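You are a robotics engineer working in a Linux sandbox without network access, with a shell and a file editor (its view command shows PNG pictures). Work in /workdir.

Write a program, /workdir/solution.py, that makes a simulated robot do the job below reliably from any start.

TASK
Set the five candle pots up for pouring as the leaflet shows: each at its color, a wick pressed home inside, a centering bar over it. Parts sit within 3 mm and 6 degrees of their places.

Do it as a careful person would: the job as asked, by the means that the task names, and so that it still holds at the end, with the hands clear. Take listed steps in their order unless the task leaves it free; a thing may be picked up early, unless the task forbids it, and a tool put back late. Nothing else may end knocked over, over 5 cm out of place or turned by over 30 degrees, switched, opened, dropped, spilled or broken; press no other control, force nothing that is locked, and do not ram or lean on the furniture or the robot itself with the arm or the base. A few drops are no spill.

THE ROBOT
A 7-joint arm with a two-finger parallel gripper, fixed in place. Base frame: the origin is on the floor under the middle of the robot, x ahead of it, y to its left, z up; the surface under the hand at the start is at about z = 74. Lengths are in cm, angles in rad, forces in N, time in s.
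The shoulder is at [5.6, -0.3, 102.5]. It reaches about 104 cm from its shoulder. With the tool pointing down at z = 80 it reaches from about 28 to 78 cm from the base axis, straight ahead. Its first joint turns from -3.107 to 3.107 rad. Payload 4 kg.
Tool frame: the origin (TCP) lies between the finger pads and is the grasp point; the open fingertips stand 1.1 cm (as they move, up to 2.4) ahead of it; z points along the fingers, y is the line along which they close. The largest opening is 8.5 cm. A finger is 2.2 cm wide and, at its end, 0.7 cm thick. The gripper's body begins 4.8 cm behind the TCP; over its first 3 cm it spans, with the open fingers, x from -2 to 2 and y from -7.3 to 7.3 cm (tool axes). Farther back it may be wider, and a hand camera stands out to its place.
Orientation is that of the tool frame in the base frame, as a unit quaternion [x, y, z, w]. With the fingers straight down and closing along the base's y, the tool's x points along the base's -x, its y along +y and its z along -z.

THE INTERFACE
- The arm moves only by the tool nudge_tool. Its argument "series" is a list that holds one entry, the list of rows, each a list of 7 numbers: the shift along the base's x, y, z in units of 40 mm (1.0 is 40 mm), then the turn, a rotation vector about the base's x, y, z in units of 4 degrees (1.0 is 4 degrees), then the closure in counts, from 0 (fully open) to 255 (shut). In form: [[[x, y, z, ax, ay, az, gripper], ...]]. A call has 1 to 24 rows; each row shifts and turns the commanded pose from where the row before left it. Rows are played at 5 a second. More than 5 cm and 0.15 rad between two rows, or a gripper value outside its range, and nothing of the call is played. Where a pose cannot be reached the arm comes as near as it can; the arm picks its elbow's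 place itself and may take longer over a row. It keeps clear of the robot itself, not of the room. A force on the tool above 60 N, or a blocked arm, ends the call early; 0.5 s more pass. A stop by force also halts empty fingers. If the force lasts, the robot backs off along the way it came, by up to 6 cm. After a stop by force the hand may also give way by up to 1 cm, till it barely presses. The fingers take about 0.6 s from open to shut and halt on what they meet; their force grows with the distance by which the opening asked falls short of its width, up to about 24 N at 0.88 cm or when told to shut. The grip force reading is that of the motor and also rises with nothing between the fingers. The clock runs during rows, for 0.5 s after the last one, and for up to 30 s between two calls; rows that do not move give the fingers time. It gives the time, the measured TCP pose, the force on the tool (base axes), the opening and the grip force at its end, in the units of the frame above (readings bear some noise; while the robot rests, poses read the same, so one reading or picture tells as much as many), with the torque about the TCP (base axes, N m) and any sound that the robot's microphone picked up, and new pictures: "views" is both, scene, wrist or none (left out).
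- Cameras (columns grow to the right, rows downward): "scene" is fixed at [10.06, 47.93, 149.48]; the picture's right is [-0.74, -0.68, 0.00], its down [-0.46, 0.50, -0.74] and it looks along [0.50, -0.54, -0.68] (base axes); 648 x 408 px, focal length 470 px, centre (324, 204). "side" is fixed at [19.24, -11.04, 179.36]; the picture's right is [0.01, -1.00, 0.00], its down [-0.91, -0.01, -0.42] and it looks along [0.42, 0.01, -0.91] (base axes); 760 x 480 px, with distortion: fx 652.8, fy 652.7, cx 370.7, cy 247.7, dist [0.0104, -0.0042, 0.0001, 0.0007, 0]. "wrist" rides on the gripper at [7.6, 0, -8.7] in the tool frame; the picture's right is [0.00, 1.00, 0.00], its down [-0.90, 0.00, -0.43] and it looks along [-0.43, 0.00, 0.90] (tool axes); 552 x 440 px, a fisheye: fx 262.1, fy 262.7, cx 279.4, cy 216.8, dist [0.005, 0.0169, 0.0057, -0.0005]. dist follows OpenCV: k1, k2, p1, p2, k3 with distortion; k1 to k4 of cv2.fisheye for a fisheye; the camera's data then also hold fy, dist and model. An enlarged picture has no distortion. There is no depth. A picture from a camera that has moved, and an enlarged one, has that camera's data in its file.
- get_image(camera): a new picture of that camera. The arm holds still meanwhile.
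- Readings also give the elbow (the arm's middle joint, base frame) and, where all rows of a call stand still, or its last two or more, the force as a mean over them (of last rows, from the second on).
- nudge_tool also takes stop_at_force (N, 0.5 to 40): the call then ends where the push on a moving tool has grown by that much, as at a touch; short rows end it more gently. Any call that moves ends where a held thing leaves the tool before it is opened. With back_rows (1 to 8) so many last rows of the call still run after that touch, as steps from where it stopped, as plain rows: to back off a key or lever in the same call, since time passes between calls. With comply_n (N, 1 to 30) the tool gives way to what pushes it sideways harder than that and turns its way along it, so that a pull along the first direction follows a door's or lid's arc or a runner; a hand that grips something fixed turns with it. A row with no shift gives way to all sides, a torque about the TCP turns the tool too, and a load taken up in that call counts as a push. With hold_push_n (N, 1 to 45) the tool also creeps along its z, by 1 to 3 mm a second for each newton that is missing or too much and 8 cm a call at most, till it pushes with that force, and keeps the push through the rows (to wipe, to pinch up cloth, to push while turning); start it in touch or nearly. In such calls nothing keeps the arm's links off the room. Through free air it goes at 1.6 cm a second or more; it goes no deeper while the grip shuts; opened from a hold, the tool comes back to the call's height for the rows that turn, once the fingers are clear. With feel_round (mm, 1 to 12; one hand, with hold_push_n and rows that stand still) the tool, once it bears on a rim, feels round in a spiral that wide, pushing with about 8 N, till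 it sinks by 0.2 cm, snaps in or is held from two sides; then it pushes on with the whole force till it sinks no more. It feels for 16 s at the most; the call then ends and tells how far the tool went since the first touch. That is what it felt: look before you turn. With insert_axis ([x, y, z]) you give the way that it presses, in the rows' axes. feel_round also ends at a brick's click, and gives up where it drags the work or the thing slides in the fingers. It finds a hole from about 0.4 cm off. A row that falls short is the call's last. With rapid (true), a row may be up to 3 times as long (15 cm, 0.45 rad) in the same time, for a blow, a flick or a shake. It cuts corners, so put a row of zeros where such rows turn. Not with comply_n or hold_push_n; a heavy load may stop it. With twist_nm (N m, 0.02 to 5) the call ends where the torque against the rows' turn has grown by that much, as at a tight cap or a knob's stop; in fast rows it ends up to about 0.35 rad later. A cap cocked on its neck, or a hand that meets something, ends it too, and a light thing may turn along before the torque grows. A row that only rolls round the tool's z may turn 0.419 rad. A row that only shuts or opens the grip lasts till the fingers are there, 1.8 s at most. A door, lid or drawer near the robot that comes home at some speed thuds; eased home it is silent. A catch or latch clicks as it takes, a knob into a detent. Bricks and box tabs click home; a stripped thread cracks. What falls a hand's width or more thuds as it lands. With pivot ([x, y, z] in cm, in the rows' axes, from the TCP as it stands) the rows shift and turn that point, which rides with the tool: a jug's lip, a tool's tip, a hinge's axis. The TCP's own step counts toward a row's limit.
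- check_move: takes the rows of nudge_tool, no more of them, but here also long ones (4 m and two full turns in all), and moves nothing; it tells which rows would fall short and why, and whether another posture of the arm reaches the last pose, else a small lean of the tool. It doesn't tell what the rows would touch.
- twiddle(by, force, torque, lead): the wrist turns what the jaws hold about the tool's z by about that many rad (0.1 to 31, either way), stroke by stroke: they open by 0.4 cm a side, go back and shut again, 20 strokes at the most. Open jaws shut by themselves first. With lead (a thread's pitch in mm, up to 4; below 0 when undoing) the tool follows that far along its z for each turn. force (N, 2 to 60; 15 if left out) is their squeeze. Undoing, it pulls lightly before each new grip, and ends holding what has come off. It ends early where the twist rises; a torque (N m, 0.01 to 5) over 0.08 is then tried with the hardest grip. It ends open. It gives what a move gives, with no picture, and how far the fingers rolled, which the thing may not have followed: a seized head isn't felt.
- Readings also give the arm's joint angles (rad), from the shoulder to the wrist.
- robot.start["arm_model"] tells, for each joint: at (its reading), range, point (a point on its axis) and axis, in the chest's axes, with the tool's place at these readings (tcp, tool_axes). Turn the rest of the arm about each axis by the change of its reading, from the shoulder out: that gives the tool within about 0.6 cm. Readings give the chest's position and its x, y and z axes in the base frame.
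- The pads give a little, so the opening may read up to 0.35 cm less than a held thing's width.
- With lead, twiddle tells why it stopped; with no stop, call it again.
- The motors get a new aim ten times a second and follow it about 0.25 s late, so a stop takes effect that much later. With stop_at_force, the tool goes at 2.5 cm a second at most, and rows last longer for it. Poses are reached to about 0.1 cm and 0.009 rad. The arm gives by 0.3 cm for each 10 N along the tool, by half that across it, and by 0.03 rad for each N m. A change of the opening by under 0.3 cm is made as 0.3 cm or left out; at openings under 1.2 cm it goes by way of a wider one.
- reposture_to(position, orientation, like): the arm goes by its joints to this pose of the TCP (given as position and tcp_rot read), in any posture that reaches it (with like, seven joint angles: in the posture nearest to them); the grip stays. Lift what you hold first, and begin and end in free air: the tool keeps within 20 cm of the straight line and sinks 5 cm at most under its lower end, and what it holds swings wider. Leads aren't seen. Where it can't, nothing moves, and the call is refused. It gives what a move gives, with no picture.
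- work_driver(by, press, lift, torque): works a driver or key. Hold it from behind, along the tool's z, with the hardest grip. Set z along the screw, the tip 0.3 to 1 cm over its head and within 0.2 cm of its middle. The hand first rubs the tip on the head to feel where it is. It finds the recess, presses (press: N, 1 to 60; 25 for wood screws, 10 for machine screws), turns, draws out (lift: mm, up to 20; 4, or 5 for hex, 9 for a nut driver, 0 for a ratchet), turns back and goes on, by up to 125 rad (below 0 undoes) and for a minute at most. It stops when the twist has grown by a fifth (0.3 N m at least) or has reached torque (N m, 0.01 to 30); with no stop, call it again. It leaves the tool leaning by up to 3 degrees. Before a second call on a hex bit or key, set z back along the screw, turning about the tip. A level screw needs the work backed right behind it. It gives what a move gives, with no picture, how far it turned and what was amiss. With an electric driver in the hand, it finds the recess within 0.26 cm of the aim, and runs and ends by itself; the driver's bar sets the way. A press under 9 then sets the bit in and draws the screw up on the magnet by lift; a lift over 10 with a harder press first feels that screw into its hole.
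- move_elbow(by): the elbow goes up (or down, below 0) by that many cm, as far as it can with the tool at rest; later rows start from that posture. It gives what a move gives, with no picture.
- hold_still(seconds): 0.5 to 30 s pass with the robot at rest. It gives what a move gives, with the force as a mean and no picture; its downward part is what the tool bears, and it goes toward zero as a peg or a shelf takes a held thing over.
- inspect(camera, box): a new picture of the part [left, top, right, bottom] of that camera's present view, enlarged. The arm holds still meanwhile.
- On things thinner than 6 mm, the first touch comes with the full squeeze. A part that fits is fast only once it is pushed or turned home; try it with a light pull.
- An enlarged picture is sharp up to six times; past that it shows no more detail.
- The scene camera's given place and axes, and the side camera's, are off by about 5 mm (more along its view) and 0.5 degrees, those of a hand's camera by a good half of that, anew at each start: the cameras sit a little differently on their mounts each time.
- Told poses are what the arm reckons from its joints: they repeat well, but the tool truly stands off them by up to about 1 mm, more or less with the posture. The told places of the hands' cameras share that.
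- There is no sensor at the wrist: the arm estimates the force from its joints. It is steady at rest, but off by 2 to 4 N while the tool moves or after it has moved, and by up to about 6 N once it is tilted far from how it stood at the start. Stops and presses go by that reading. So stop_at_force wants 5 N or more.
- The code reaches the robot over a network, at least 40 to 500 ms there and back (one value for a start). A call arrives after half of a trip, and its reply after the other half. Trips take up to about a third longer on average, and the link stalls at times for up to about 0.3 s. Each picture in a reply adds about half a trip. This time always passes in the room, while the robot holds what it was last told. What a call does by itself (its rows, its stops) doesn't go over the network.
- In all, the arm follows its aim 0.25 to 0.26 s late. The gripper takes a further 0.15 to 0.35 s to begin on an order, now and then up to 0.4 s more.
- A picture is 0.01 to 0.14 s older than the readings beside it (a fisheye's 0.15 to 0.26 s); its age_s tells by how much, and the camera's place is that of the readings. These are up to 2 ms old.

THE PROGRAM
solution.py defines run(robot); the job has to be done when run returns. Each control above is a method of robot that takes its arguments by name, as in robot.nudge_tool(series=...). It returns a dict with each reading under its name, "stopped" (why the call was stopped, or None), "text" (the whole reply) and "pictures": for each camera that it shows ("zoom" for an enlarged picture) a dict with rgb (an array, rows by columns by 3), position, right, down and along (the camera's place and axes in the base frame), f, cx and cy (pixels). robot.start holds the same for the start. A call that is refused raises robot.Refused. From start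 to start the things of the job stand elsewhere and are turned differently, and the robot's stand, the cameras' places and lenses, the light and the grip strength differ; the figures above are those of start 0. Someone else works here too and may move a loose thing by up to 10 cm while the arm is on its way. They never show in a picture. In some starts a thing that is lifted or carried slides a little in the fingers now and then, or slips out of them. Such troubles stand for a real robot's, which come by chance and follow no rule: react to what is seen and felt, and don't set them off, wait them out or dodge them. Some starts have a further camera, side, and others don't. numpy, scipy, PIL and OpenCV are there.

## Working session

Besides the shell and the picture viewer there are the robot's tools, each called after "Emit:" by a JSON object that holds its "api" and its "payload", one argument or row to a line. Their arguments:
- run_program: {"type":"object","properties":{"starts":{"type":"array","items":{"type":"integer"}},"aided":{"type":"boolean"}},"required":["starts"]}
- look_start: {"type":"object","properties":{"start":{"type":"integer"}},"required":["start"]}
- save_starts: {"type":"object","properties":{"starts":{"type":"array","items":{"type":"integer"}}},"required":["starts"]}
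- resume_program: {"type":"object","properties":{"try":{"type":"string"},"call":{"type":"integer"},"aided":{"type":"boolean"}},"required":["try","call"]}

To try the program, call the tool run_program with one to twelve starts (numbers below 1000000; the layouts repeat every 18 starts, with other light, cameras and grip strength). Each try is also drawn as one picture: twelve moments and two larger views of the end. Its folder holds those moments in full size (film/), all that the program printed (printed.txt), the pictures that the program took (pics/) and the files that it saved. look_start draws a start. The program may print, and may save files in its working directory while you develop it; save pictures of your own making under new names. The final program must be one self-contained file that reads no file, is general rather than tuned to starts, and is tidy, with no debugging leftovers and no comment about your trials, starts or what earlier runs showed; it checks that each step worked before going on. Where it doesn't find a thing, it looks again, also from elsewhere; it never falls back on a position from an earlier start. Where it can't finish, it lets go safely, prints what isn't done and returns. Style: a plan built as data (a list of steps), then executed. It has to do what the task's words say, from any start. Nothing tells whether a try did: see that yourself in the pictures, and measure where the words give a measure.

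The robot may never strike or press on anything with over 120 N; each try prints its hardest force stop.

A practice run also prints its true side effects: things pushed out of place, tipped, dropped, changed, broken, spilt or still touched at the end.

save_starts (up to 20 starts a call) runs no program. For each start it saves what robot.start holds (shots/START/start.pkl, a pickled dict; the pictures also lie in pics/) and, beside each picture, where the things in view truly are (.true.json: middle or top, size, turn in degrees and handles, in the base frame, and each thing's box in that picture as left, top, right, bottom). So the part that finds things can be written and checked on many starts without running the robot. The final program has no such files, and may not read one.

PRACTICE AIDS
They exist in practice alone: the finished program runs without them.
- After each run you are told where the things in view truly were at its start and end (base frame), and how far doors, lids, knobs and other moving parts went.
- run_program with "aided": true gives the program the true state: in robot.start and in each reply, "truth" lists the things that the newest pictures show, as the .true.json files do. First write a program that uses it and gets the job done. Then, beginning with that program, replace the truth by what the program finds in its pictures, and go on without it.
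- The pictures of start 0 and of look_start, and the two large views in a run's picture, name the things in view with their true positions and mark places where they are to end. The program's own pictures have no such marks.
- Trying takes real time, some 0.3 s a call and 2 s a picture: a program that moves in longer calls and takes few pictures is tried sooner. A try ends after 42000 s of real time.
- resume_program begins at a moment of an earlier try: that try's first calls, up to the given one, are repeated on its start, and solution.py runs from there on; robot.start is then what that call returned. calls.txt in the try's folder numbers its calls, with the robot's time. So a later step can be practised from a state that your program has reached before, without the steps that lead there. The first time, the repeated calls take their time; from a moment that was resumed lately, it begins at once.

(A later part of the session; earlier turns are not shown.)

```bash
cd /workdir && cat src/p1_base.py src/p2_find.py
```

```text
"""Sets five candle pots up for pouring: pots into the board, wicks into the pots, bars over the wicks.

Everything is found with the wrist camera, whose mount is first calibrated on the board's labels.
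Lengths are in cm, angles in rad, forces in N; heights of things are above the table.
"""
import itertools
from collections import Counter, namedtuple
from dataclasses import dataclass
from functools import cached_property

import cv2
import numpy as np
from scipy import ndimage
from scipy.optimize import least_squares
from scipy.spatial.transform import Rotation

# ---------------------------------------------------------------- the things

TABLE_Z = 74.0
BOARD_TOP, BOARD_HALF_LENGTH, BOARD_FRONT, BOARD_BACK = 2.05, 21.5, -5.1, 3.9
SOCKET_PITCH, SOCKET_FLOOR = 8.4, 0.8
LABEL_AHEAD, LABEL_LENGTH, LABEL_WIDTH = 4.14, 5.2, 1.5
POT_RADIUS, POT_BORE, POT_HEIGHT, POT_FLOOR = 2.8, 2.5, 6.2, 0.5
WICK_LENGTH, WICK_RADIUS, TAB_RADIUS, TAB_TOP = 9.5, 0.16, 1.0, 0.15
STAND_LENGTH, STAND_WIDTH, STAND_TOP, STAND_FLOOR = 26.0, 4.4, 1.6, 0.8
BAR_LENGTH, BAR_WIDTH, BAR_HEIGHT, BAR_LUG, BAR_HOLE = 7.6, 1.8, 1.4, 0.3, 0.32
LUG_PLACE, LUG_HALF = 1.48, (0.76, 0.75, BAR_LUG / 2)
LEAFLET_WIDTH, LEAFLET_LENGTH, LEAFLET_LEAN, LEAFLET_FOOT = 42.0, 30.0, 0.52, 18.0
COLOURS = {"red", "cream", "teal", "yellow", "blue"}

X, Y, UP = np.eye(3)


# ---------------------------------------------------------------- geometry

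def turn(vector):
    return Rotation.from_rotvec(vector).as_matrix()


def rotation_vector(matrix):
    return Rotation.from_matrix(matrix).as_rotvec()


def heading(angle):
    return np.array([np.cos(angle), np.sin(angle), 0.0])


def bearing(vector):
    return float(np.arctan2(vector[1], vector[0]))


def wrap(angle, period=2 * np.pi):
    return (angle + period / 2) % period - period / 2


def unit(vector):
    return vector / np.maximum(np.linalg.norm(vector, axis=-1, keepdims=True), 1e-9)


def at_height(point, z):
    return np.array([point[0], point[1], z], float)


def apart(a, b):
    """The level distance of two points."""
    return float(np.hypot(a[0] - b[0], a[1] - b[1]))


@dataclass(frozen=True, eq=False)
class Pose:
    """A place and three axes (the matrix's columns)."""
    origin: np.ndarray
    axes: np.ndarray

    def __matmul__(self, other):
        return Pose(self.place(other.origin), self.axes @ other.axes)

    @property
    def inverse(self):
        return Pose(-self.origin @ self.axes, self.axes.T)

    @property
    def yaw(self):
        return bearing(self.axes[:, 0])

    @property
    def lean(self):
        return float(np.arccos(np.clip(self.axes[2, 2], -1, 1)))

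    def place(self, local):
        return self.origin + np.asarray(local, float) @ self.axes.T

    def local(self, points):
        return (np.asarray(points, float) - self.origin) @ self.axes

    def moved(self, shift):
        return Pose(self.origin + shift, self.axes)

    def at_height(self, z):
        return Pose(at_height(self.origin, z), self.axes)


def level(origin, yaw=0.0):
    return Pose(np.asarray(origin, float), turn(UP * yaw))


# ---------------------------------------------------------------- pictures

def lightness(rgb):
    return np.log(rgb.mean(-1) + 12.0)


def redness(rgb):
    return np.log((rgb[..., 0] + 12.0) / (rgb[..., 1] + 12.0))


def warmth(rgb):
    return np.log((rgb[..., 0] + rgb[..., 1] + 24.0) / (2 * rgb[..., 2] + 24.0))


def pixels(lens, local):
    """Where points given in the camera's axes lie in its picture (pixel i spans i to i + 1)."""
    x, y, z = local[..., 0], local[..., 1], local[..., 2]
    if lens.get("model") != "fisheye":
        z = np.maximum(z, 1e-3)
        return np.stack([lens["cx"] + lens["f"] * x / z, lens["cy"] + lens["f"] * y / z], -1)
    radius = np.hypot(x, y) + 1e-9
    angle = np.arctan2(radius, z)
    scale = angle * np.polyval([*lens["dist"][::-1], 1.0], angle ** 2) / radius
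    return np.stack([lens["cx"] + lens["f"] * x * scale, lens["cy"] + lens["fy"] * y * scale], -1)


def told_camera(picture):
    u, _, vt = np.linalg.svd(np.stack([picture["right"], picture["down"], picture["along"]], 1))
    return Pose(np.asarray(picture["position"], float), u @ vt)


Tones = namedtuple("Tones", "red warm light")
Plan = namedtuple("Plan", "red warm light valid points step")


class View:
    """A wrist picture and its camera; `mount` is the camera's shift and turn from its told place."""

    def __init__(self, picture, mount):
        self.picture = picture
        self.rgb = np.asarray(picture["rgb"], np.float32)
        self.told = told_camera(picture)
        self.remount(mount)

    def remount(self, mount):
        self.camera = self.told @ Pose(mount[:3], turn(mount[3:]))
        return self

    @cached_property
    def table(self):
        """The colour of the table in this picture."""
        rgb = self.rgb[::4, ::4]
        hue, saturation, _ = cv2.split(cv2.cvtColor(rgb / 255, cv2.COLOR_RGB2HSV))
        wooden = (hue > 28) & (hue < 50) & (saturation > 0.25) & (saturation < 0.6) & (rgb[..., 0] > 90)
        return np.median(rgb[wooden] if wooden.sum() > 50 else rgb.reshape(-1, 3), axis=0)

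    def project(self, points):
        return pixels(self.picture, self.camera.local(points))

    def sample(self, uv, image=None):
        uv = (uv - 0.5).astype(np.float32)
        return cv2.remap(self.rgb if image is None else image, uv[..., 0], uv[..., 1], cv2.INTER_LINEAR,
                         borderMode=cv2.BORDER_REPLICATE)

    def tones(self, points):
        """How much redder, warmer and lighter than the table the picture is at rows of points."""
        rgb = self.sample(self.project(points if np.ndim(points) == 3 else [points])).reshape(np.shape(points))
        return Tones(*(tone(rgb) - tone(self.table) for tone in (redness, warmth, lightness)))

    def colour(self, points):
        """The pot colour that most of the points have, or None."""
        red, warm, light = np.median(self.tones(points), axis=1)
        if warm < -0.55:
            return "teal" if red < warm + 0.2 else "blue"
        if red > 0.26:
            return "red"
        if warm > 0.3:
            return "yellow"
        return "cream" if warm < -0.1 and red < -0.03 and light > -0.75 else None

    def inside(self, uv, margin=2):
        rows, columns = self.rgb.shape[:2]
        u, v = uv[..., 0], uv[..., 1]
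        return (u > margin) & (u < columns - margin) & (v > margin) & (v < rows - margin)

    def clear(self, points):
        """Which points are in the picture, not behind the open fingers and not seen at too flat an angle."""
        rays = unit(points - self.camera.origin)
        x, y, z = np.moveaxis(rays @ self.camera.axes, -1, 0)
        free = (y < 0.13 * z) | ((np.abs(x) < 0.32 * z) & (y < 0.6 * z))
        return self.inside(self.project(points)) & (z > 0.45) & (rays[..., 2] < -0.55) & free

    def plan(self, z, step, margin=3.0):
        """The level plane at z as it would look from above, as far as the picture shows it."""
        coarse = at_height(self.camera.origin, z) + np.mgrid[-60:61.0, -60:61.0, :1].reshape(3, -1).T
        shown = coarse[self.clear(coarse)]
        low, high = shown.min(0) - margin, shown.max(0) + margin
        x, y = np.mgrid[low[0]:high[0]:step, low[1]:high[1]:step]
        points = np.stack([x, y, np.full_like(x, z)], -1)
        return Plan(*self.tones(points), self.clear(points), points, step)


def peaks(score, least, spacing):
    """The row and column of local maxima, best first."""
    tops = np.argwhere((score == ndimage.maximum_filter(score, size=2 * spacing + 1)) & (score > least))
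    kept = []
    for index in sorted(map(tuple, tops), key=lambda index: -score[index]):
        if all(apart(index, other) > spacing for other in kept):
            kept.append(index)
    return kept


def ring(image, radius, step, count=24):
    """A plan image as read on a circle round each place: one layer for each point of the circle."""
    moves = [np.float32([[1, 0, y], [0, 1, x]]) for x, y, _ in circle_points(radius / step, count)]
    return np.stack([cv2.warpAffine(image.astype(np.float32), move, image.shape[::-1], borderMode=cv2.BORDER_REPLICATE,
                                    flags=cv2.INTER_LINEAR | cv2.WARP_INVERSE_MAP) for move in moves])


def circle_points(radius, count=24):
    return radius * np.array([heading(angle) for angle in (np.arange(count) + 0.5) * 2 * np.pi / count])


def box_mean(image, step, yaw, along, across):
    """The mean of a plan image over a turned rectangle, given by two spans, round each place."""
    size = int(np.hypot(max(map(abs, along)), max(map(abs, across))) / step) + 1
    x, y = np.mgrid[-size:size + 1, -size:size + 1] * step
    a, b = x * np.cos(yaw) + y * np.sin(yaw), y * np.cos(yaw) - x * np.sin(yaw)
    kernel = (np.clip(np.minimum(a - along[0], along[1] - a) / step + 0.5, 0, 1)
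              * np.clip(np.minimum(b - across[0], across[1] - b) / step + 0.5, 0, 1))
    return cv2.filter2D(image.astype(np.float32), -1, (kernel / kernel.sum()).astype(np.float32),
                        borderType=cv2.BORDER_REPLICATE)


def best_matches(plan, score_at, yaws, least, spacing):
    """The poses of the best matches of a pattern that is tried at several yaws."""
    scores = np.stack([score_at(yaw) for yaw in yaws])
    best, which = scores.max(0), scores.argmax(0)
    return [level(plan.points[index], yaws[which[index]]) for index in peaks(best, least, int(spacing / plan.step))]


# ---------------------------------------------------------------- fitting outlines to pictures

# An outline is a set of points on a thing's edges, in the thing's own axes, each with the edge's direction,
# the direction out of the shape, and the cue that tells how the picture changes on the way out.
Outline = namedtuple("Outline", "points tangents normals cues")
Edges = namedtuple("Edges", "uv normals scale found strength")
ANY, LIGHTER, DARKER = range(3)


def circle(z, radius, cue, count):
    out = circle_points(1.0, count)
    return Outline(UP * z + radius * out, np.cross(UP, out), out, np.full(count, cue))


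def segment(start, end, out, cue, count):
    return Outline(np.linspace(start, end, count), np.tile(unit(np.subtract(end, start)), (count, 1)),
                   np.tile(out, (count, 1)), np.full(count, cue))


def joined(*pieces):
    return type(pieces[0])(*map(np.concatenate, zip(*pieces)))


def only(outline, mask):
    return Outline(*(part[mask] for part in outline))


def edge_strengths(profiles, cues):
    """How well each spot on lines across an outline shows the edge that the line's cue names."""
    def slope(values):
        return 2 * ndimage.gaussian_filter1d(values, 2.2, axis=1, order=1)

    light = slope(np.sqrt(profiles.max(-1))) / 6
    change = np.linalg.norm(slope(np.sqrt(profiles)), axis=-1) / 10 + np.abs(slope(redness(profiles)))
    return np.stack([change, light, -light])[cues, np.arange(len(cues))]


def find_edges(view, outline, pose, reach):
    """For each point of an outline, its edge in the picture; the whole may lie up to `reach` off."""
    uv = view.project(pose.place(outline.points))
    along = unit(view.project(pose.place(outline.points + 0.01 * outline.tangents)) - uv)
    across = along[:, ::-1] * [1, -1]
    outward = ((view.project(pose.place(outline.points + 0.01 * outline.normals)) - uv) * across).sum(1)
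    across *= np.where(outward < 0, -1.0, 1.0)[:, None]
    scale = view.picture["f"] / np.linalg.norm(pose.place(outline.points) - view.camera.origin, axis=1)
    span = max(2.0, np.median(scale) * reach)
    offsets = np.arange(-1.5 * span - 4, 1.5 * span + 4.01, 0.5)
    lines = uv[:, None] + across[:, None] * offsets[None, :, None]
    strength = edge_strengths(np.mean([view.sample(lines + along[:, None] * k) for k in range(-2, 3)], 0), outline.cues)
    seen, each = view.inside(uv, 5), np.arange(len(uv))

    shifts = np.mgrid[-1:1:41j, -1:1:41j].reshape(2, -1) * span
    spots = np.rint((across @ shifts - offsets[0]) * 2).astype(int)
    votes = np.tanh(ndimage.maximum_filter1d(strength, int(span / 4) | 1, axis=1) / 0.05) * seen[:, None]
    expected = across @ shifts[:, np.take_along_axis(votes, spots, 1).sum(0).argmax()]

    nearness = np.exp(-0.5 * ((offsets - expected[:, None]) / max(1.5, 0.4 * span)) ** 2)
    best = np.clip((strength * nearness).argmax(1), 1, len(offsets) - 2)
    for _ in range(4):
        best = np.clip(best + np.argmax([strength[each, best + k] for k in (-1, 0, 1)], 0) - 1, 1, len(offsets) - 2)
    before, top, after = (strength[each, best + k] for k in (-1, 0, 1))
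    offset = offsets[best] + 0.25 * np.clip((after - before) / (2 * top - before - after + 1e-9), -2, 2)
    return Edges(uv + across * offset[:, None], across, scale, seen & (top > 0.012), top)


def misfit(view, outline, pose, edges):
    """How far each point of an outline lies from its edge, in cm."""
    return ((view.project(pose.place(outline.points)) - edges.uv) * edges.normals).sum(1) / edges.scale


def softened(residuals):
    """Residuals whose squares grow only slowly beyond 1, so that stray edges count little."""
    return np.sign(residuals) * np.sqrt(np.log1p(residuals ** 2))


def fit_pose(sights, guess, spread, reaches, frame=np.eye(3), faintest=0.0):
    """The pose at which outlines fit their pictures, and which of their points the edges there bear out.

    `sights` pairs each view with its outline. `spread` tells how far the pose may lie from the guess: three
    shifts and three turns, in the axes `frame`. Each of `reaches` is a round of looking for edges. An edge
    weaker than `faintest` bears nothing out.
    """
    spread = np.asarray(spread, float)
    free = np.eye(6)[spread > 0] * spread

    def posed(numbers):
        change = numbers @ free
        return Pose(guess.origin + frame @ change[:3], turn(frame @ change[3:]) @ guess.axes)

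    def misfits(numbers):
        pose = posed(numbers)
        return np.concatenate([misfit(*sight, pose, edges) for sight, edges in zip(sights, all_edges)])

    best = np.zeros(len(free))
    for reach in reaches:
        all_edges = [find_edges(*sight, posed(best), reach) for sight in sights]
        _, _, scale, found, strength = joined(*all_edges)
        noise = max(reach / 5, 0.5 / np.median(scale))
        best = least_squares(lambda numbers: np.append(softened(misfits(numbers)[found] / noise), numbers),
                             best, max_nfev=25).x
    return posed(best), found & (strength > faintest) & (np.abs(misfits(best)) < np.maximum(0.04, 1.0 / scale))


# ---------------------------------------------------------------- the board, the wick stand and the leaflet

# The board's pose is the middle of its middle socket at the height of its top, with x pointing to its back.

def label_middle(index):
    return np.array([-LABEL_AHEAD, (index - 2) * SOCKET_PITCH, 0.0])


def label_edges(middle, side):
    long, short = middle + side * X * LABEL_WIDTH / 2, middle + side * Y * LABEL_LENGTH / 2
    return joined(segment(long - 2.2 * Y, long + 2.2 * Y, side * X, DARKER, 8),
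                  segment(short - 0.45 * X, short + 0.45 * X, side * Y, DARKER, 5))


LABELS = joined(*(label_edges(label_middle(index), side) for index in range(5) for side in (-1, 1)))
ON_TABLE = (1.0, 1.0, 0, 0, 0, 0.1)


def find_board(view):
    """The board, a dark strip with five differently coloured labels, and these colours; or None."""
    plan = view.plan(TABLE_Z + BOARD_TOP, 0.3)
    dark = np.where(plan.valid, plan.light < -0.4, 0.5)
    half = BOARD_HALF_LENGTH

    def score_at(yaw):
        return (1.5 * box_mean(dark, plan.step, yaw, (BOARD_FRONT, BOARD_BACK), (-half, half))
                - box_mean(dark, plan.step, yaw, (BOARD_FRONT - 1.5, BOARD_BACK + 1.5), (-half - 2, half + 2)))

    for guess in best_matches(plan, score_at, np.arange(-np.pi / 2, np.pi / 2, 0.04), 0.3, 2.5)[:3]:
        board, _ = fit_pose([(view, LABELS)], guess, ON_TABLE, (0.7, 0.5))
        colours = [view.colour(board.place(label_middle(index) + np.linspace(-2 * Y, 2 * Y, 7))) for index in range(5)]
        if set(colours) == COLOURS:
            return board, colours
    return None


def calibrate(views, board):
    """The board's pose and the camera's mount that explain the labels in all views, and the misfit left."""
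    spread = np.array([1, 1, 0.05, 0.4, 0.4, 0.4, 0.01, 0.01, 0.01])

    def posed(numbers):
        return level(board.origin + [numbers[0], numbers[1], 0], board.yaw + numbers[2])

    def misfits(numbers):
        return np.concatenate([misfit(view.remount(numbers[3:]), LABELS, posed(numbers), edges)[edges.found]
                               for view, edges in zip(views, found)])

    best = np.zeros(9)
    for reach in (1.2, 0.7, 0.4, 0.2, 0.12):
        found = [find_edges(view.remount(best[3:]), LABELS, posed(best), reach) for view in views]
        best = least_squares(lambda numbers: np.append(softened(misfits(numbers) * 4 / reach), numbers / spread),
                             best, x_scale=spread, max_nfev=20).x
    return posed(best), best[3:], float(np.median(np.abs(misfits(best))))


def find_leaflet(view):
    """The leaflet's pose (the middle of its lower edge, x to the back), or None."""
    plan = view.plan(TABLE_Z, 0.4)
    white = (plan.warm < -0.25) & (plan.light > -0.3)
    paper = plan.valid * (white * 1.0 - ((np.abs(plan.warm) < 0.2) & (plan.light > -0.6)))
    half = LEAFLET_WIDTH / 2

    def score_at(yaw):
        return (box_mean(paper, plan.step, yaw, (0, 2.5), (-half, half))
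                - box_mean(paper, plan.step, yaw, (-2, 2.5), (-half - 4, half + 4)))

    return next((pose for pose in best_matches(plan, score_at, np.arange(-0.8, 0.8, 0.04), 0.8, 50)
                 if view.clear(pose.place([(-half - 1) * Y, (half + 1) * Y])).all()), None)


def beech(plan):
    """Where a plan shows bare wood, and how much redder than the table it is there, as the stand and bars are."""
    wooden = plan.valid & (np.abs(plan.warm - 0.08) < 0.25) & (plan.light > -0.65) & (np.abs(plan.red) < 0.25)
    return wooden, np.where(wooden, np.clip(plan.red, -0.06, 0.14), 0.02)


def find_stand(view):
    """The wick stand's pose (the middle of its top, x along it), or None."""
    plan = view.plan(TABLE_Z + STAND_TOP, 0.4)
    _, red = beech(plan)
    long, wide = STAND_LENGTH / 2, STAND_WIDTH / 2

    def score_at(yaw):
        def mean(along, across):
            return box_mean(red, plan.step, yaw, along, across)

        return (np.minimum(mean((-long, long), (1.0, wide)) - mean((-long, long), (wide + 0.3, wide + 1.8)),
                           mean((-long, long), (-wide, -1.0)) - mean((-long, long), (-wide - 1.8, -wide - 0.3)))
                + 0.3 * np.minimum(mean((long - 1.5, long), (-wide, wide)) - mean((long, long + 2), (-wide, wide)),
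                                   mean((-long, 1.5 - long), (-wide, wide)) - mean((-long - 2, -long), (-wide, wide))))

    return next((pose for pose in best_matches(plan, score_at, np.arange(0, np.pi, 0.06), 0.038, 50)
                 if view.clear(pose.place([(-long - 1) * X, (long + 1) * X])).all()), None)


# ---------------------------------------------------------------- pots

# A pot's pose is the middle of its rim, with z pointing out of it.
POT_RIM = joined(circle(-0.08, POT_BORE, ANY, 48), circle(-0.08, POT_RADIUS, ANY, 48))
POT_FOOT = circle(0.08 - POT_HEIGHT, POT_RADIUS, ANY, 48)


def pot_outline(eye):
    """What a camera at that place sees of the rim, the foot and the two sides."""
    facing = np.arccos(min(POT_RADIUS / apart(eye, UP), 1.0))
    pieces = []
    for z, in_sight, whole in ((-0.08, eye[2] > 0, POT_RIM), (0.08 - POT_HEIGHT, eye[2] < -POT_HEIGHT, POT_FOOT)):
        if in_sight:
            pieces.append(whole)
        elif facing > 0.8:
            edge = circle(z, POT_RADIUS, ANY, 96)
            pieces.append(only(edge, edge.normals @ heading(bearing(eye)) > np.cos(facing)))
    for side in (-1, 1) if facing > 0.8 else ():
        out = heading(bearing(eye) + side * facing)
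        pieces.append(segment(POT_RADIUS * out - 3.0 * UP, POT_RADIUS * out - 5.8 * UP, out, ANY, 8))
    return joined(*pieces)


def find_pots(view):
    """The pose and colour of each pot that stands on the table."""
    plan = view.plan(TABLE_Z + POT_HEIGHT, 0.2)
    light = cv2.GaussianBlur(plan.light, (0, 0), 0.5)
    rise = ring(light, 2.62, plan.step) - ring(light, 2.1, plan.step)
    score = np.mean(rise / (np.abs(rise) + 0.1), axis=0) * plan.valid
    pots = []
    for index in peaks(score, 0.72, 15):
        pose = level(plan.points[index])
        rim = pose.place(circle_points(2.6))
        colour = view.colour(pose.place(circle_points(2.0)))
        if colour and view.clear(rim).all() and (colour != "cream" or view.colour(rim) == "cream"):
            pots.append((pose, colour))
    return pots


# ---------------------------------------------------------------- wicks

# A wick's pose is the middle of its tab's top, with z pointing along the wick.

def wick_outline(eye):
    return circle(0.0, TAB_RADIUS, ANY, 48)


def wick_contour(eye):
    """The tab, the sides of the wick and its end."""
    out = heading(bearing(eye) + np.pi / 2)
    end = (WICK_LENGTH - TAB_TOP) * UP
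    return joined(circle(-TAB_TOP / 2, TAB_RADIUS, ANY, 24), segment(end - 0.05 * out, end + 0.05 * out, UP, ANY, 4),
                  *(segment(side * WICK_RADIUS * out + UP, side * WICK_RADIUS * out + 9 * UP, side * out, ANY, 14)
                    for side in (-1, 1)))


def find_tabs(view):
    """The pose of each wick in the stand, by its grey tab with wood round it."""
    plan = view.plan(TABLE_Z + STAND_FLOOR + TAB_TOP, 0.15)
    grey = np.clip(-plan.warm / 0.35, 0, 1) * plan.valid
    score = ring(grey, 0.65, plan.step, 12).mean(0) * ring(beech(plan)[0], 1.7, plan.step, 12).mean(0)
    score = cv2.GaussianBlur(score, (0, 0), 1.5)
    return [level(plan.points[index]) for index in peaks(score, 0.68, 15)]


# ---------------------------------------------------------------- bars

# A bar's pose is the middle of its top, with x pointing along it.
BAR_MOUTH = circle(0.0, BAR_HOLE, LIGHTER, 24)


def bar_outline(eye):
    """The hole, the edges of the top, and the lower edges of the faces that the camera sees."""
    parts = [BAR_MOUTH]
    for out, half, along, count in [(side * X, BAR_LENGTH / 2, 0.7 * Y, 8) for side in (-1, 1)] + [
            (side * Y, BAR_WIDTH / 2, 3.5 * X, 16) for side in (-1, 1)]:
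        for drop in (0.0, BAR_HEIGHT - BAR_LUG)[:2 if eye @ out - half > 0.15 * eye[2] else 1]:
            middle = half * out - drop * UP
            parts.append(segment(middle - along, middle + along, out, ANY, count))
    return joined(*parts)


def box_edges(eye, middle, half):
    """The edges of those faces of a box that the camera sees."""
    sight, spans, pieces = unit(eye - middle), np.diag(half), []
    for index, first, second in itertools.product(range(3), (-1, 1), (-1, 1)):
        along, a, b = spans[index] - 0.1 * unit(spans[index]), first * spans[index - 1], second * spans[index - 2]
        if max(sight @ unit(a), sight @ unit(b)) > 0.15:
            count = int(2 + 4 * half[index])
            pieces.append(segment(middle + a + b - along, middle + a + b + along, unit(a + b), ANY, count))
    return joined(*pieces)


def bar_contour(eye):
    """What a camera on any side sees of the body, the hole and the lugs."""
    body = BAR_HEIGHT - BAR_LUG
    pieces = [box_edges(eye, -body / 2 * UP, (BAR_LENGTH / 2, BAR_WIDTH / 2, body / 2))]
    height = unit(eye)[2]
    if abs(height) > 0.4:
        pieces.append(circle(0.0 if height > 0 else -body, BAR_HOLE, LIGHTER, 12))
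    for side in (-1, 1):
        lug = box_edges(eye, side * LUG_PLACE * X - (body + BAR_LUG / 2) * UP, LUG_HALF)
        past_body = np.abs(lug.points[:, 1] + BAR_LUG * eye[1] / max(eye[2], 0.01)) > BAR_WIDTH / 2 + 0.1
        pieces.append(only(lug, (lug.points[:, 2] < 0.01 - BAR_HEIGHT) & (past_body | (height < 0.25))))
    return joined(*pieces)


def find_bars(view):
    """The pose of each bar that lies on the table with its hole showing."""
    plan = view.plan(TABLE_Z + BAR_HEIGHT, 0.2)
    wooden, red = beech(plan)
    hole = ring(plan.light, 0.62, plan.step, 8).min(0) - cv2.GaussianBlur(plan.light, (0, 0), 0.7)
    bars = []
    for index in peaks(hole * plan.valid, 0.1, 5):
        scores = {yaw: bar_contrast(wooden, red, index, yaw, plan.step) for yaw in np.arange(0, np.pi, 0.04)}
        yaw = max(scores, key=scores.get)
        if scores[yaw] > 0.02:
            guess = level(plan.points[index], yaw)
            outline = bar_outline(guess.local(view.camera.origin))
            bars.append(fit_pose([(view, outline)], guess, ON_TABLE, (0.3, 0.15))[0])
    return bars


def bar_contrast(wooden, red, index, yaw, step):
    """How much redder than what lies round it a bar-shaped patch of bare wood is."""
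    def mean(image, along, across):
        grid = np.mgrid[along[0]:along[1]:12j, across[0]:across[1]:5j].reshape(2, -1)
        at = np.array(index)[:, None] + turn(UP * yaw)[:2, :2] @ grid / step
        return ndimage.map_coordinates(image, at, float, order=1, mode="nearest").mean()

    halves = [((-3.6, -0.6), (-0.7, 0.7)), ((0.6, 3.6), (-0.7, 0.7))]
    if min(mean(wooden, *half) for half in halves) < 0.85:
        return 0.0
    return (min(mean(red, *half) for half in halves)
            - 0.6 * max(mean(red, (-3.6, 3.6), span) for span in ((-2.6, -1.5), (1.5, 2.6)))
            - 0.4 * max(mean(red, span, (-0.7, 0.7)) for span in ((-5.5, -4.4), (4.4, 5.5))))
```

```bash
cd /workdir && cat src/p3_arm.py src/p4_room.py
```

```text
# ---------------------------------------------------------------- the arm

SHOULDER, UPPER_ARM, FOREARM, WRIST_TO_TCP = np.array([6.0, 0.0, 102.5]), 42.08, 31.43, 30.95
REACH, WRIST_BEND, FULL_OPENING, PAD_HALF_WIDTH = 72.2, 1.95, 8.53, 1.1
HAND_CORNERS = np.array([[10.5, 0, -7.8], [-6.0, 0, -7.8], [2.0, 0, -3.4], [-2.0, 0, -3.4]])


class Mishap(Exception):
    """Something did not go as it should; the step can be tried again."""


def hand(origin, yaw, tilt=0.0):
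    """The tool pointing down with its camera towards yaw, the fingers then tilted that way; they close level."""
    return Pose(np.asarray(origin, float), turn(UP * yaw) @ turn(-Y * tilt) @ np.diag([1.0, -1.0, -1.0]))


def azimuth(point):
    return bearing(point - SHOULDER)


def twist(tool):
    """How far the camera's side of the hand is turned from facing away from the robot."""
    return wrap(tool.yaw - azimuth(tool.origin))


def wrist(tool):
    return tool.place(-WRIST_TO_TCP * UP) - SHOULDER


def posture(tool):
    """The joint angles, elbow up; those of the wrist hold for a tool that points down."""
    reach = wrist(tool)
    elbow = np.arccos((reach @ reach - UPPER_ARM ** 2 - FOREARM ** 2) / (2 * UPPER_ARM * FOREARM))
    lift = (np.arctan2(np.hypot(*reach[:2]), reach[2])
            - np.arctan2(FOREARM * np.sin(elbow), UPPER_ARM + FOREARM * np.cos(elbow)))
    return [float(angle) for angle in (bearing(reach), lift, 0, elbow, 0, np.pi - lift - elbow, twist(tool))]


def clears_table(tool):
    return tool.place(HAND_CORNERS)[:, 2].min() > TABLE_Z + 0.6


def reachable(tool):
    if not (30.0 < np.linalg.norm(wrist(tool)) < REACH and clears_table(tool)):
        return False
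    swing, lift, _, elbow, *_ = posture(tool)
    forearm = heading(swing) * np.sin(lift + elbow) + UP * np.cos(lift + elbow)
    return forearm @ tool.axes[:, 2] > np.cos(WRIST_BEND)


def within_reach(tool, leeway=20.0):
    """The pose, lowered as far as it takes for the arm to reach it, if the leeway is enough for that."""
    x, y, z = wrist(tool)
    highest = np.sqrt(max((REACH - 0.01) ** 2 - x * x - y * y, 0.0))
    lowered = (tool.moved(-drop * UP) for drop in np.arange(max(z - highest, 0.0), leeway, 0.5))
    return next(filter(reachable, lowered), tool)


def fingertips(opening):
    """How far the fingertips stand ahead of the TCP."""
    return np.sqrt(5.7 ** 2 - (opening / 2 - 0.62) ** 2) - 3.33


def turning(start, end):
    """The swing about the vertical that keeps the wrist within its range, and the rest of the turn."""
    swing = twist(end) + azimuth(end.origin) - twist(start) - azimuth(start.origin)
    return swing, rotation_vector(turn(-UP * swing) @ end.axes @ start.axes.T)


def blend(start, end, share):
    swing, rest = turning(start, end)
    return Pose(start.origin + share * (end.origin - start.origin),
                turn(UP * swing * share) @ turn(rest * share) @ start.axes)


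def paced(waypoints, stride):
    """Poses along straight lines through the waypoints, at most a stride apart and slow at both ends."""
    legs = list(zip(waypoints, waypoints[1:]))
    marks = np.cumsum([0.0] + [max(np.linalg.norm(end.origin - start.origin) / stride,
                                   sum(map(np.linalg.norm, turning(start, end))) / 0.13, 1e-6) for start, end in legs])
    shares = np.linspace(0, 1, int(np.ceil(1.5 * marks[-1])) + 1)[1:]
    spots = np.interp(shares ** 2 * (3 - 2 * shares) * marks[-1], marks, np.arange(len(marks))) * (1 - 1e-9)
    return [blend(*legs[int(spot)], spot % 1) for spot in spots]


class Arm:
    """The robot's controls and the camera's calibration.

    `aim` is the pose that the robot was last told. After a touch it is only known roughly (`touched`), until
    the next move through free air shows it.
    """

    def __init__(self, robot):
        self.robot, self.reading = robot, robot.start
        self.aim, self.touched, self.opening, self.heard = self.tool, False, FULL_OPENING, ""
        self.lens = robot.start["pictures"]["wrist"]
        self.camera_on_tool = self.tool.inverse @ told_camera(self.lens)
        self.mount = np.zeros(6)

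    @property
    def tool(self):
        return Pose(np.array(self.reading["position"], float), Rotation.from_quat(self.reading["tcp_rot"]).as_matrix())

    @property
    def width(self):
        return self.reading["width"]

    @property
    def contorted(self):
        _, _, upper_arm_roll, _, forearm_roll, *_ = self.reading["joint angles"]
        return max(abs(upper_arm_roll), abs(forearm_roll)) > 1.2

    def take_posture(self, tool):
        self.reading = self.robot.reposture_to(position=tool.origin.tolist(), like=posture(tool),
                                               orientation=Rotation.from_matrix(tool.axes).as_quat().tolist())
        self.aim = self.tool if self.reading["stopped"] else tool

    def play(self, poses, **options):
        """Plays a row for each pose; gives the reason if the robot stopped short."""
        closure = float(np.clip(255 * (1 - self.opening / FULL_OPENING), 0, 255))
        for first in range(0, len(poses), 24):
            rows, last = [], self.aim
            for pose in poses[first:first + 24]:
                rows.append([*((pose.origin - last.origin) / 4).tolist(),
                             *(np.degrees(rotation_vector(pose.axes @ last.axes.T)) / 4).tolist(), closure])
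                last = pose
            self.reading, self.aim = self.robot.nudge_tool(series=[rows], **options), last
            self.heard += str(self.reading.get("heard") or "")
            if self.reading["stopped"]:
                return self.reading["stopped"]
        return None

    def move(self, *legs, stride=4.0):
        """Moves through free air, pausing after each leg; a leg is a pose or a list of poses."""
        poses = [self.aim]
        for leg in legs:
            poses += paced([poses[-1], *(leg if isinstance(leg, list) else [leg])], stride)
        stopped = self.play(poses[1:] + poses[-1:])
        error = self.tool.inverse @ self.aim
        miss = np.linalg.norm(error.origin) + 8 * np.linalg.norm(rotation_vector(error.axes))
        short, self.touched = miss > (2.0 if self.touched else 0.8), bool(stopped)
        if miss > 0.3:
            self.aim = self.tool
        if stopped or short:
            raise Mishap(stopped or "the arm fell short")

    def rise(self, height):
        self.move(within_reach(self.aim.moved(height * UP), height), stride=2.0)

    def lower(self, z, stride, force):
        """Goes straight down to z, or until the tool meets that much force; tells whether it did."""
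        heights = np.linspace(self.aim.origin[2], z, int(abs(self.aim.origin[2] - z) / stride) + 2)[1:]
        stopped = self.play([self.aim.at_height(height) for height in heights], stop_at_force=force)
        if stopped:
            self.aim, self.touched = self.aim.at_height(self.tool.origin[2]), True
            if "force" not in stopped:
                raise Mishap(stopped)
        return bool(stopped)

    def feel_down(self, radius, force):
        """Feels round for a hole under what the fingers hold, and pushes it in."""
        self.play([self.aim] * 3, hold_push_n=force, feel_round=10 * radius, insert_axis=[0, 0, -1])
        self.aim, self.touched = Pose(self.tool.origin, self.aim.axes), True

    def align(self, point, target):
        """Shifts the tool until a point that rides with it is at the target, as exactly as the arm can."""
        for _ in range(2):
            error = target - self.tool.place(point)
            if np.abs(error[:2]).max() > 0.05 or abs(error[2]) > 0.15:
                self.move(self.aim.moved(error), stride=1.0)

    def grip(self, opening):
        self.opening = opening
        self.play([self.aim] * 2)

    def view(self):
        return View(self.robot.get_image(camera="wrist")["pictures"]["wrist"], self.mount)

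    def zoom(self, points):
        """An enlarged picture that holds the points."""
        uv = pixels(self.lens, (self.tool @ self.camera_on_tool).local(points))
        size = np.array(self.lens["rgb"].shape[1::-1])
        uv = np.clip(uv, 0, size)
        middle, half = (uv.min(0) + uv.max(0)) / 2, np.maximum(np.ptp(uv, axis=0) / 2 + 14, 42)
        box = np.concatenate([np.maximum(middle - half, 0), np.minimum(middle + half, size)])
        return View(self.robot.inspect(camera="wrist", box=box.tolist())["pictures"]["zoom"], self.mount)


# ---------------------------------------------------------------- keeping clear of things

class Solid(namedtuple("Solid", "pose low high round", defaults=[False])):
    """A box between two corners in a pose's axes, or the cylinder round its z axis."""

    @property
    def middle(self):
        return self.pose.place(np.add(self.low, self.high) / 2)

    def distance(self, points):
        local = self.pose.local(points)
        gaps = np.maximum(self.low - local, local - self.high)
        if self.round:
            gaps[..., :2] = np.hypot(local[..., :1], local[..., 1:2]) - self.high[0]
            gaps[..., 1] = np.minimum(gaps[..., 1], 0)
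        return np.linalg.norm(np.maximum(gaps, 0), axis=-1) + np.minimum(gaps.max(-1), 0)

    def skin(self, spacing=1.0):
        """Points all over its surface."""
        ticks = [np.linspace(a, b, int(np.ceil((b - a) / spacing)) + 1) for a, b in zip(self.low, self.high)]
        points = np.stack(np.meshgrid(*ticks), -1).reshape(-1, 3)
        points = points[((points == self.low) | (points == self.high)).any(1)]
        if self.round:
            points[:, :2] = unit(points[:, :2]) * np.abs(points[:, :2]).max(1, keepdims=True)
        return self.pose.place(points)


def hand_skin(opening):
    """Points all over the fingers, the palm, the camera and the wrist, in the tool's axes."""
    tip, inner = fingertips(opening), opening / 2
    half = [((-PAD_HALF_WIDTH, inner, tip - 3.8), (PAD_HALF_WIDTH, inner + 0.75, tip), 0.8),
            ((-0.9, inner + 0.7, tip - 4.5), (0.9, inner + 1.7, tip - 1.2), 1.0),
            ((-2.0, inner, -5.0), (2.0, inner + 3.2, min(tip - 4.3, -3.4)), 1.4),
            ((-2.0, 0.0, -8.0), (2.0, max(inner + 3.2, 6.5), -4.8), 1.6),
            ((-6.0, 0.0, -13.0), (10.5, 2.2, -7.8), 1.8),
            ((-4.6, 0.0, -36.0), (4.6, 4.8, -8.0), 2.5)]
    points = np.concatenate([Solid(level(np.zeros(3)), low, high).skin(spacing) for low, high, spacing in half])
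    return np.concatenate([points, points * [1, -1, 1]])


def clearance(solids, points):
    return min(solid.distance(points).min() for solid in solids)


class Relief:
    """How high things stand within a finger's width of each spot of the table."""
    step, corner, shape = 0.5, np.array([-20.0, -110.0]), (300, 440)

    def __init__(self, solids):
        points = np.concatenate([solid.skin() for solid in solids])
        heights = np.full(self.shape, TABLE_Z, np.float32)
        np.maximum.at(heights, self.cells(points), points[:, 2])
        self.heights = cv2.dilate(heights, cv2.getStructuringElement(cv2.MORPH_ELLIPSE, (7, 7)))

    def cells(self, points):
        return tuple(np.clip((points[..., axis] - self.corner[axis]) / self.step, 0, self.shape[axis] - 1).astype(int)
                     for axis in (0, 1))

    def under(self, points):
        return self.heights[self.cells(points)]


def tracks(start, goal, shares):
    """Level lines between two points: the straight one, and those by way of a lane across the table."""
    start, goal = at_height(start, 0), at_height(goal, 0)
    lines = [[start, goal]] + [[start, *([x, start[1] + share * (goal[1] - start[1]), 0] for share in lane), goal]
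                               for x in np.arange(41.0, 85.0, 3.0) for lane in ((0, 1), (0, 0.5), (0.5, 1), (0.5,))]
    for corners in map(np.array, lines):
        marks = np.append(0, np.cumsum(np.linalg.norm(np.diff(corners, axis=0), axis=1) + 1e-6))
        yield marks[-1], np.stack([np.interp(shares * marks[-1], marks, values) for values in corners.T], 1)


def find_way(start, goal, skin, relief, headroom, cruise, loaded):
    """Poses from above the start to above the goal, at which the skin passes everything with that headroom.

    Where the arm reaches, the skin also stays above the height `cruise`. Short ways are preferred, and with
    a load those that run low over the bare table.
    """
    shares = np.linspace(0, 1, 40)
    turns = [blend(start, goal, share).axes for share in shares]
    offsets = np.stack([skin @ axes.T for axes in turns]).astype(np.float32)
    cruising = cruise - offsets[..., 2].min(1)
    ways = []
    for length, track in tracks(start.origin, goal.origin, shares):
        least = (relief.under(track[:, None].astype(np.float32) + offsets) - offsets[..., 2]).max(1)
        least = ndimage.maximum_filter1d(least, 3)
        wanted = np.maximum(least + headroom, cruising)
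        wanted[[0, -1]] = np.maximum(wanted[[0, -1]], [start.origin[2], goal.origin[2]])
        heights = (wanted - 1.2 * length * np.abs(shares[:, None] - shares)).max(1)
        risk = np.mean(0.25 * (heights - heights.min()) + 3.0 * (relief.under(track) > TABLE_Z + 0.1))
        ways.append((length * (1 + loaded * risk) + 2 * heights.max(), track + heights[:, None] * UP, least))
    for _, track, least in sorted(ways, key=lambda way: way[0]):
        way = [within_reach(Pose(origin, axes)) for origin, axes in zip(track, turns)]
        if all(reachable(pose) and pose.origin[2] > z + 0.5 * headroom for pose, z in zip(way, least)):
            return way
    raise Mishap("there is no clear way")


# ---------------------------------------------------------------- the parts

# A place to hold a part by: how unwelcome it is, a point of the part and how far behind the fingertips it is
# to lie, the hand's yaw, the opening to come with, and the width held.
Hold = namedtuple("Hold", "cost point depth yaw opening width")
Grip = namedtuple("Grip", "cost tool opening width")


@dataclass(eq=False)
class Part:
    """A pot, wick or bar. A wick or bar that is in its place has the colour of its pot."""
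    pose: Pose
    colour: str = None
    placed: bool = False
    edge_weight, faintest, least_borne = 1.0, 0.0, 0.53
    flips = [Pose(np.zeros(3), turn(X * angle)) for angle in (0.0, np.pi)]

    def solid(self, pose=None):
        return Solid(pose or self.pose, *self.shape)

    @property
    def middle(self):
        return np.mean(self.shape[:2], axis=0)

    def stands_ready(self):
        """Whether it stands upright where parts are taken from."""
        height = self.pose.origin[2] + self.shape[0][2] - TABLE_Z
        return self.pose.lean < 0.08 and any(abs(height - floor) < 0.3 for floor in self.floors)

    def fit(self, views, guess, spread, reach, frame=np.eye(3)):
        sights = [(view, self.outline(guess.local(view.camera.origin))) for view in views]
        return fit_pose(sights, guess, spread, (reach, reach / 2, 0.12, 0.06), frame)

    def signs(self, pose, views):
        """How much the pictures speak for a pose, besides its edges."""
        return 0.0

    def yaws(self):
        """The hand's yaws, with their costs, at which the fingers close across the axis of a round part."""
        if np.sin(self.pose.lean) < 0.1:
            return [(0.15 * abs(side), azimuth(self.pose.origin) + side) for side in np.arange(-1.5, 1.6, 0.25)]
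        return [(0.0, bearing(self.pose.axes[:, 2]) + side) for side in (0.0, np.pi)]

    def grips(self):
        """The ways to take it that the arm can reach; those that let it be stood upright cost least."""
        floor = max(self.solid().skin()[:, 2].min(), TABLE_Z) + 0.1 + self.underside * (self.pose.lean < 0.1)
        for hold in self.holds():
            tip = fingertips(hold.width)
            for tilt in np.arange(-0.8 if self.pose.lean > 0.1 or hold.width == BAR_LENGTH else 0.0, 1.0, 0.05):
                tool = hand(hold.point, hold.yaw, tilt) @ level((hold.depth - tip) * UP)
                lift = max(floor - tool.place([[side * PAD_HALF_WIDTH, 0, tip] for side in (-1, 1)])[:, 2].min(), 0)
                tool = tool.moved(lift * UP)
                if abs(twist(tool)) < 2.4 and reachable(tool) and reachable(tool.moved(self.lift * UP)):
                    cost = abs(tilt)
                    if self.pose.lean > 0.1:
                        lean, resting = self.rest(self.seized(tool, hold.width))
                        cost = 1.6 * abs(lean) + max(cost, np.pi - resting.lean) + 0.5 * lift
                    yield Grip(hold.cost + cost + 0.1 * abs(twist(tool)), tool, hold.opening, hold.width)

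    def top_side(self, held, width):
        return held.axes[:, 2]

    def seized(self, tool, width):
        """Its pose in the tool's axes, once the fingers have centred and squared it."""
        held = tool.inverse @ self.pose
        x, _, z = self.top_side(held, width)
        axes = turn(Y * np.arctan2(x, z)) @ turn(UP * (np.pi / 2 if width == BAR_LENGTH else np.pi))
        return Pose(held.place(self.middle) * [1, 0, 1], axes) @ level(-self.middle)

    def rest(self, held):
        """The least lean with which it can be put down as it is held, and the tool's pose for that at the origin."""
        x, _, z = held.axes[:, 2]
        options = []
        for lean in (0.0, np.pi / 2, -np.pi / 2, np.pi):
            tilt = wrap(np.arctan2(x, -z) - lean)
            tool = hand(np.zeros(3), 0.0, tilt)
            solid = self.solid(tool @ held)
            low = solid.skin(3.0)[:, 2].min()
            tool = tool.moved(TABLE_Z * UP - at_height(solid.middle, low))
            steady = lean == 0 or solid.middle[2] - low < 3.3
            if steady and abs(tilt) < 1.25 and clears_table(tool):
                return lean, tool
            options.append((abs(tilt) + 10 * (not steady), lean, tool))
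        return min(options, key=lambda option: option[0])[1:]


class Pot(Part):
    name, look_from, lift, headroom, underside, floors = "pot", 13.0, 9.0, 2.0, 0.0, [0.0]
    shape = (-POT_RADIUS, -POT_RADIUS, -POT_HEIGHT), (POT_RADIUS, POT_RADIUS, 0.0), True
    outline = contour = staticmethod(pot_outline)
    probes = (np.concatenate([circle_points(1.6, 6) + z * UP for z in (-2.0, 0.0, 2.0)]),
              np.concatenate([circle_points(2.7, 24) + z * UP for z in (-3.05, 3.05)]))

    def signs(self, pose, views):
        """The mouth is dark within its rim, and the foot is not."""
        middle, votes = pose @ level(self.middle), 0.0
        for view in views:
            eye = middle.local(view.camera.origin)
            end = np.sign(eye[2])
            if end * unit(eye + end * self.middle)[2] > 0.2:
                rim, *inside = view.tones(middle.place([circle_points(radius) - end * self.middle
                                                        for radius in (2.62, 1.8, 1.0)])).light
                votes += end * np.clip(np.median(rim) - np.median(inside) - 0.28, -0.2, 0.2)
        return 400 * votes

    def holds(self):
        point = self.pose.place(np.interp(self.pose.lean, (0.0, 0.3, 2.0, 2.8), (-1.3, -2.0, -2.0, -4.4)) * UP)
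        return [Hold(cost + extra, point, 1.9, yaw, opening, 2 * POT_RADIUS)
                for cost, yaw in self.yaws() for extra, opening in ((0.0, 7.2), (0.4, 6.4))]


class Wick(Part):
    name, look_from, lift, headroom, underside, floors = "wick", 15.0, 7.5, 3.2, 0.0, [0.0, STAND_FLOOR]
    shape = (-TAB_RADIUS, -TAB_RADIUS, -TAB_TOP), (TAB_RADIUS, TAB_RADIUS, WICK_LENGTH - TAB_TOP), True
    outline, contour = staticmethod(wick_outline), staticmethod(wick_contour)
    edge_weight = 0.3
    flips = [flip.moved(along * UP) for along in (0.0, -0.8, 0.8) for flip in Part.flips]
    probes = np.linspace(-4.4 * UP, 4.6 * UP, 24), circle_points(0.9, 12) - 4.65 * UP

    def holds(self):
        spots = [(0.0, 6.2, 2.5), (0.5, 7.8, 2.5)]
        if self.pose.lean > 0.1:
            spots += [(0.0, 4.7, 2.5), (0.0, 3.2, 2.5), (0.3, 1.9, 2.5)]
            spots += [(cost + 0.3, height, 1.4) for cost, height, _ in spots]
        return [Hold(cost + extra, self.pose.place(height * UP), 0.5, yaw, opening, 2 * WICK_RADIUS)
                for cost, yaw in self.yaws() for extra, height, opening in spots]


class Bar(Part):
    name, look_from, lift, headroom, underside, floors = "bar", 11.0, 6.0, 2.0, BAR_LUG, [0.0]
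    shape = (-BAR_LENGTH / 2, -BAR_WIDTH / 2, -BAR_HEIGHT), (BAR_LENGTH / 2, BAR_WIDTH / 2, 0.0), False
    outline, contour = staticmethod(bar_outline), staticmethod(bar_contour)
    faintest, least_borne = 0.03, 0.58
    flips = [Pose(along * X, turn(X * roll)) for along in (0.0, -0.9, 0.9) for roll in np.arange(8) * np.pi / 4]
    probes = (np.mgrid[-3.5:3.5:7j, -0.5:0.5:2j, 0.15:1].reshape(3, -1).T,
              np.concatenate([np.mgrid[-3.8:3.8:along, -0.9:0.9:across, -0.4:0.7:2j].reshape(3, -1).T
                              for along, across in ((8j, 2j), (2j, 4j))]))

    def signs(self, pose, views):
        """The lugs cannot lie below the table's top."""
        return 300 * min(pose.place(-BAR_HEIGHT * UP)[2] - TABLE_Z + 0.1, 0.0)

    def holds(self):
        """Across it, in the middle or beside it; or by its ends, to bring it nearer or to roll it over."""
        offsets = np.arange(-2.7, 2.8, 0.9) if self.pose.lean > 0.1 else np.arange(-1.8, 1.9, 0.6)
        spots = [(0.0, 0.0, 3.6)] + [(0.3 + 0.2 * abs(along), along, 2.7) for along in offsets]
        extra, width, axis = (0.0, BAR_WIDTH, 1) if abs(self.pose.axes[2, 1]) < 0.6 else (3.5, BAR_HEIGHT, 2)
        yaw = bearing(self.pose.axes[:, axis]) + np.pi / 2
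        ways = [(cost + extra, along, 1.0, 0.0, opening, width) for cost, along, opening in spots]
        ways += [(0.75, 0.0, 0.4, np.pi / 2, FULL_OPENING, BAR_LENGTH)] * (abs(self.pose.axes[2, 0]) < 0.2).item()
        return [Hold(cost, self.pose.place([along, 0, -0.55]), depth, yaw + swing + side, opening, width)
                for cost, along, depth, swing, opening, width in ways for side in (0.0, np.pi)]

    def top_side(self, held, width):
        """A bar that is held across while it lies on its side is carried like an upright one."""
        if width == BAR_LENGTH:
            return held.axes[:, 2]
        square = np.cross(Y, held.axes[:, 0])
        return square * np.sign(square @ (held.axes[:, 2] - 0.5 * UP))


# ---------------------------------------------------------------- the room

class Room:
    """What is known to stand on the table."""

    def __init__(self, board, colours):
        self.board, self.colours = board, colours
        self.stand = self.leaflet = None
        self.parts = []

    def socket(self, colour):
        """The pose that the pot of a colour is to have."""
        rim = SOCKET_FLOOR + POT_HEIGHT - BOARD_TOP
        return self.board @ level([0.0, (self.colours.index(colour) - 2) * SOCKET_PITCH, rim])

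    def loose(self, kind, colour=None):
        return [part for part in self.parts
                if isinstance(part, kind) and not part.placed and colour in (None, part.colour)]

    def placed(self, kind, colour):
        return next((part for part in self.parts
                     if isinstance(part, kind) and part.placed and part.colour == colour), None)

    def tall_things_known(self):
        return all(sum(isinstance(part, kind) for part in self.parts) >= len(COLOURS) for kind in (Pot, Wick))

    def board_solid(self):
        return Solid(self.board, (BOARD_FRONT, -BOARD_HALF_LENGTH, -BOARD_TOP), (BOARD_BACK, BOARD_HALF_LENGTH, 0.0))

    def leaflet_solids(self):
        if not self.leaflet:
            return []
        half, sheet = LEAFLET_WIDTH / 2, self.leaflet @ Pose(np.zeros(3), turn(Y * LEAFLET_LEAN))
        return [Solid(sheet, (-0.3, -half, 0.0), (1.5, half, LEAFLET_LENGTH)),
                Solid(self.leaflet, (0.0, -half, 0.0), (LEAFLET_FOOT, half, 0.5))]

    def stand_solids(self):
        long, wide = STAND_LENGTH / 2, STAND_WIDTH / 2
        return [Solid(self.stand, (-long, -wide, -STAND_TOP), (long, wide, 0.0))] if self.stand else []

    def solids(self, but=None):
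        return [self.board_solid(), *self.leaflet_solids(), *self.stand_solids(),
                *(part.solid() for part in self.parts if part is not but)]

    def hidden(self, view, pose):
        """Whether what seems to be a loose part is really on or behind something fixed or finished."""
        solids = [self.board_solid(), *self.leaflet_solids(), *(part.solid() for part in self.parts if part.placed)]
        return clearance(solids, np.linspace(pose.origin, view.camera.origin, 60)) < 0.1

    def grounded(self, view, tab):
        """A tab that is not in the stand lies farther along the line of sight, on the table."""
        if not self.stand or clearance(self.stand_solids(), tab.origin) < 1.5:
            return tab
        sight = tab.origin - view.camera.origin
        return tab.moved(sight * STAND_FLOOR / -sight[2])

    def update(self, view):
        """Takes in what a picture shows; gives the loose parts that it does."""
        self.leaflet = find_leaflet(view) or self.leaflet
        self.stand = find_stand(view) or self.stand
        found = ([Pot(pose, colour) for pose, colour in find_pots(view) if not self.placed(Pot, colour)]
                 + [Wick(self.grounded(view, pose)) for pose in find_tabs(view)]
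                 + [Bar(pose) for pose in find_bars(view)])
        seen = []
        for new in found:
            if self.hidden(view, new.pose):
                continue
            old = next((part for part in self.loose(type(new), new.colour)
                        if new.colour or apart(part.pose.origin, new.pose.origin) < 2.0), None)
            if old is None:
                self.parts.append(old := new)
            if old not in seen:
                old.pose = new.pose
                seen.append(old)
        return seen
```

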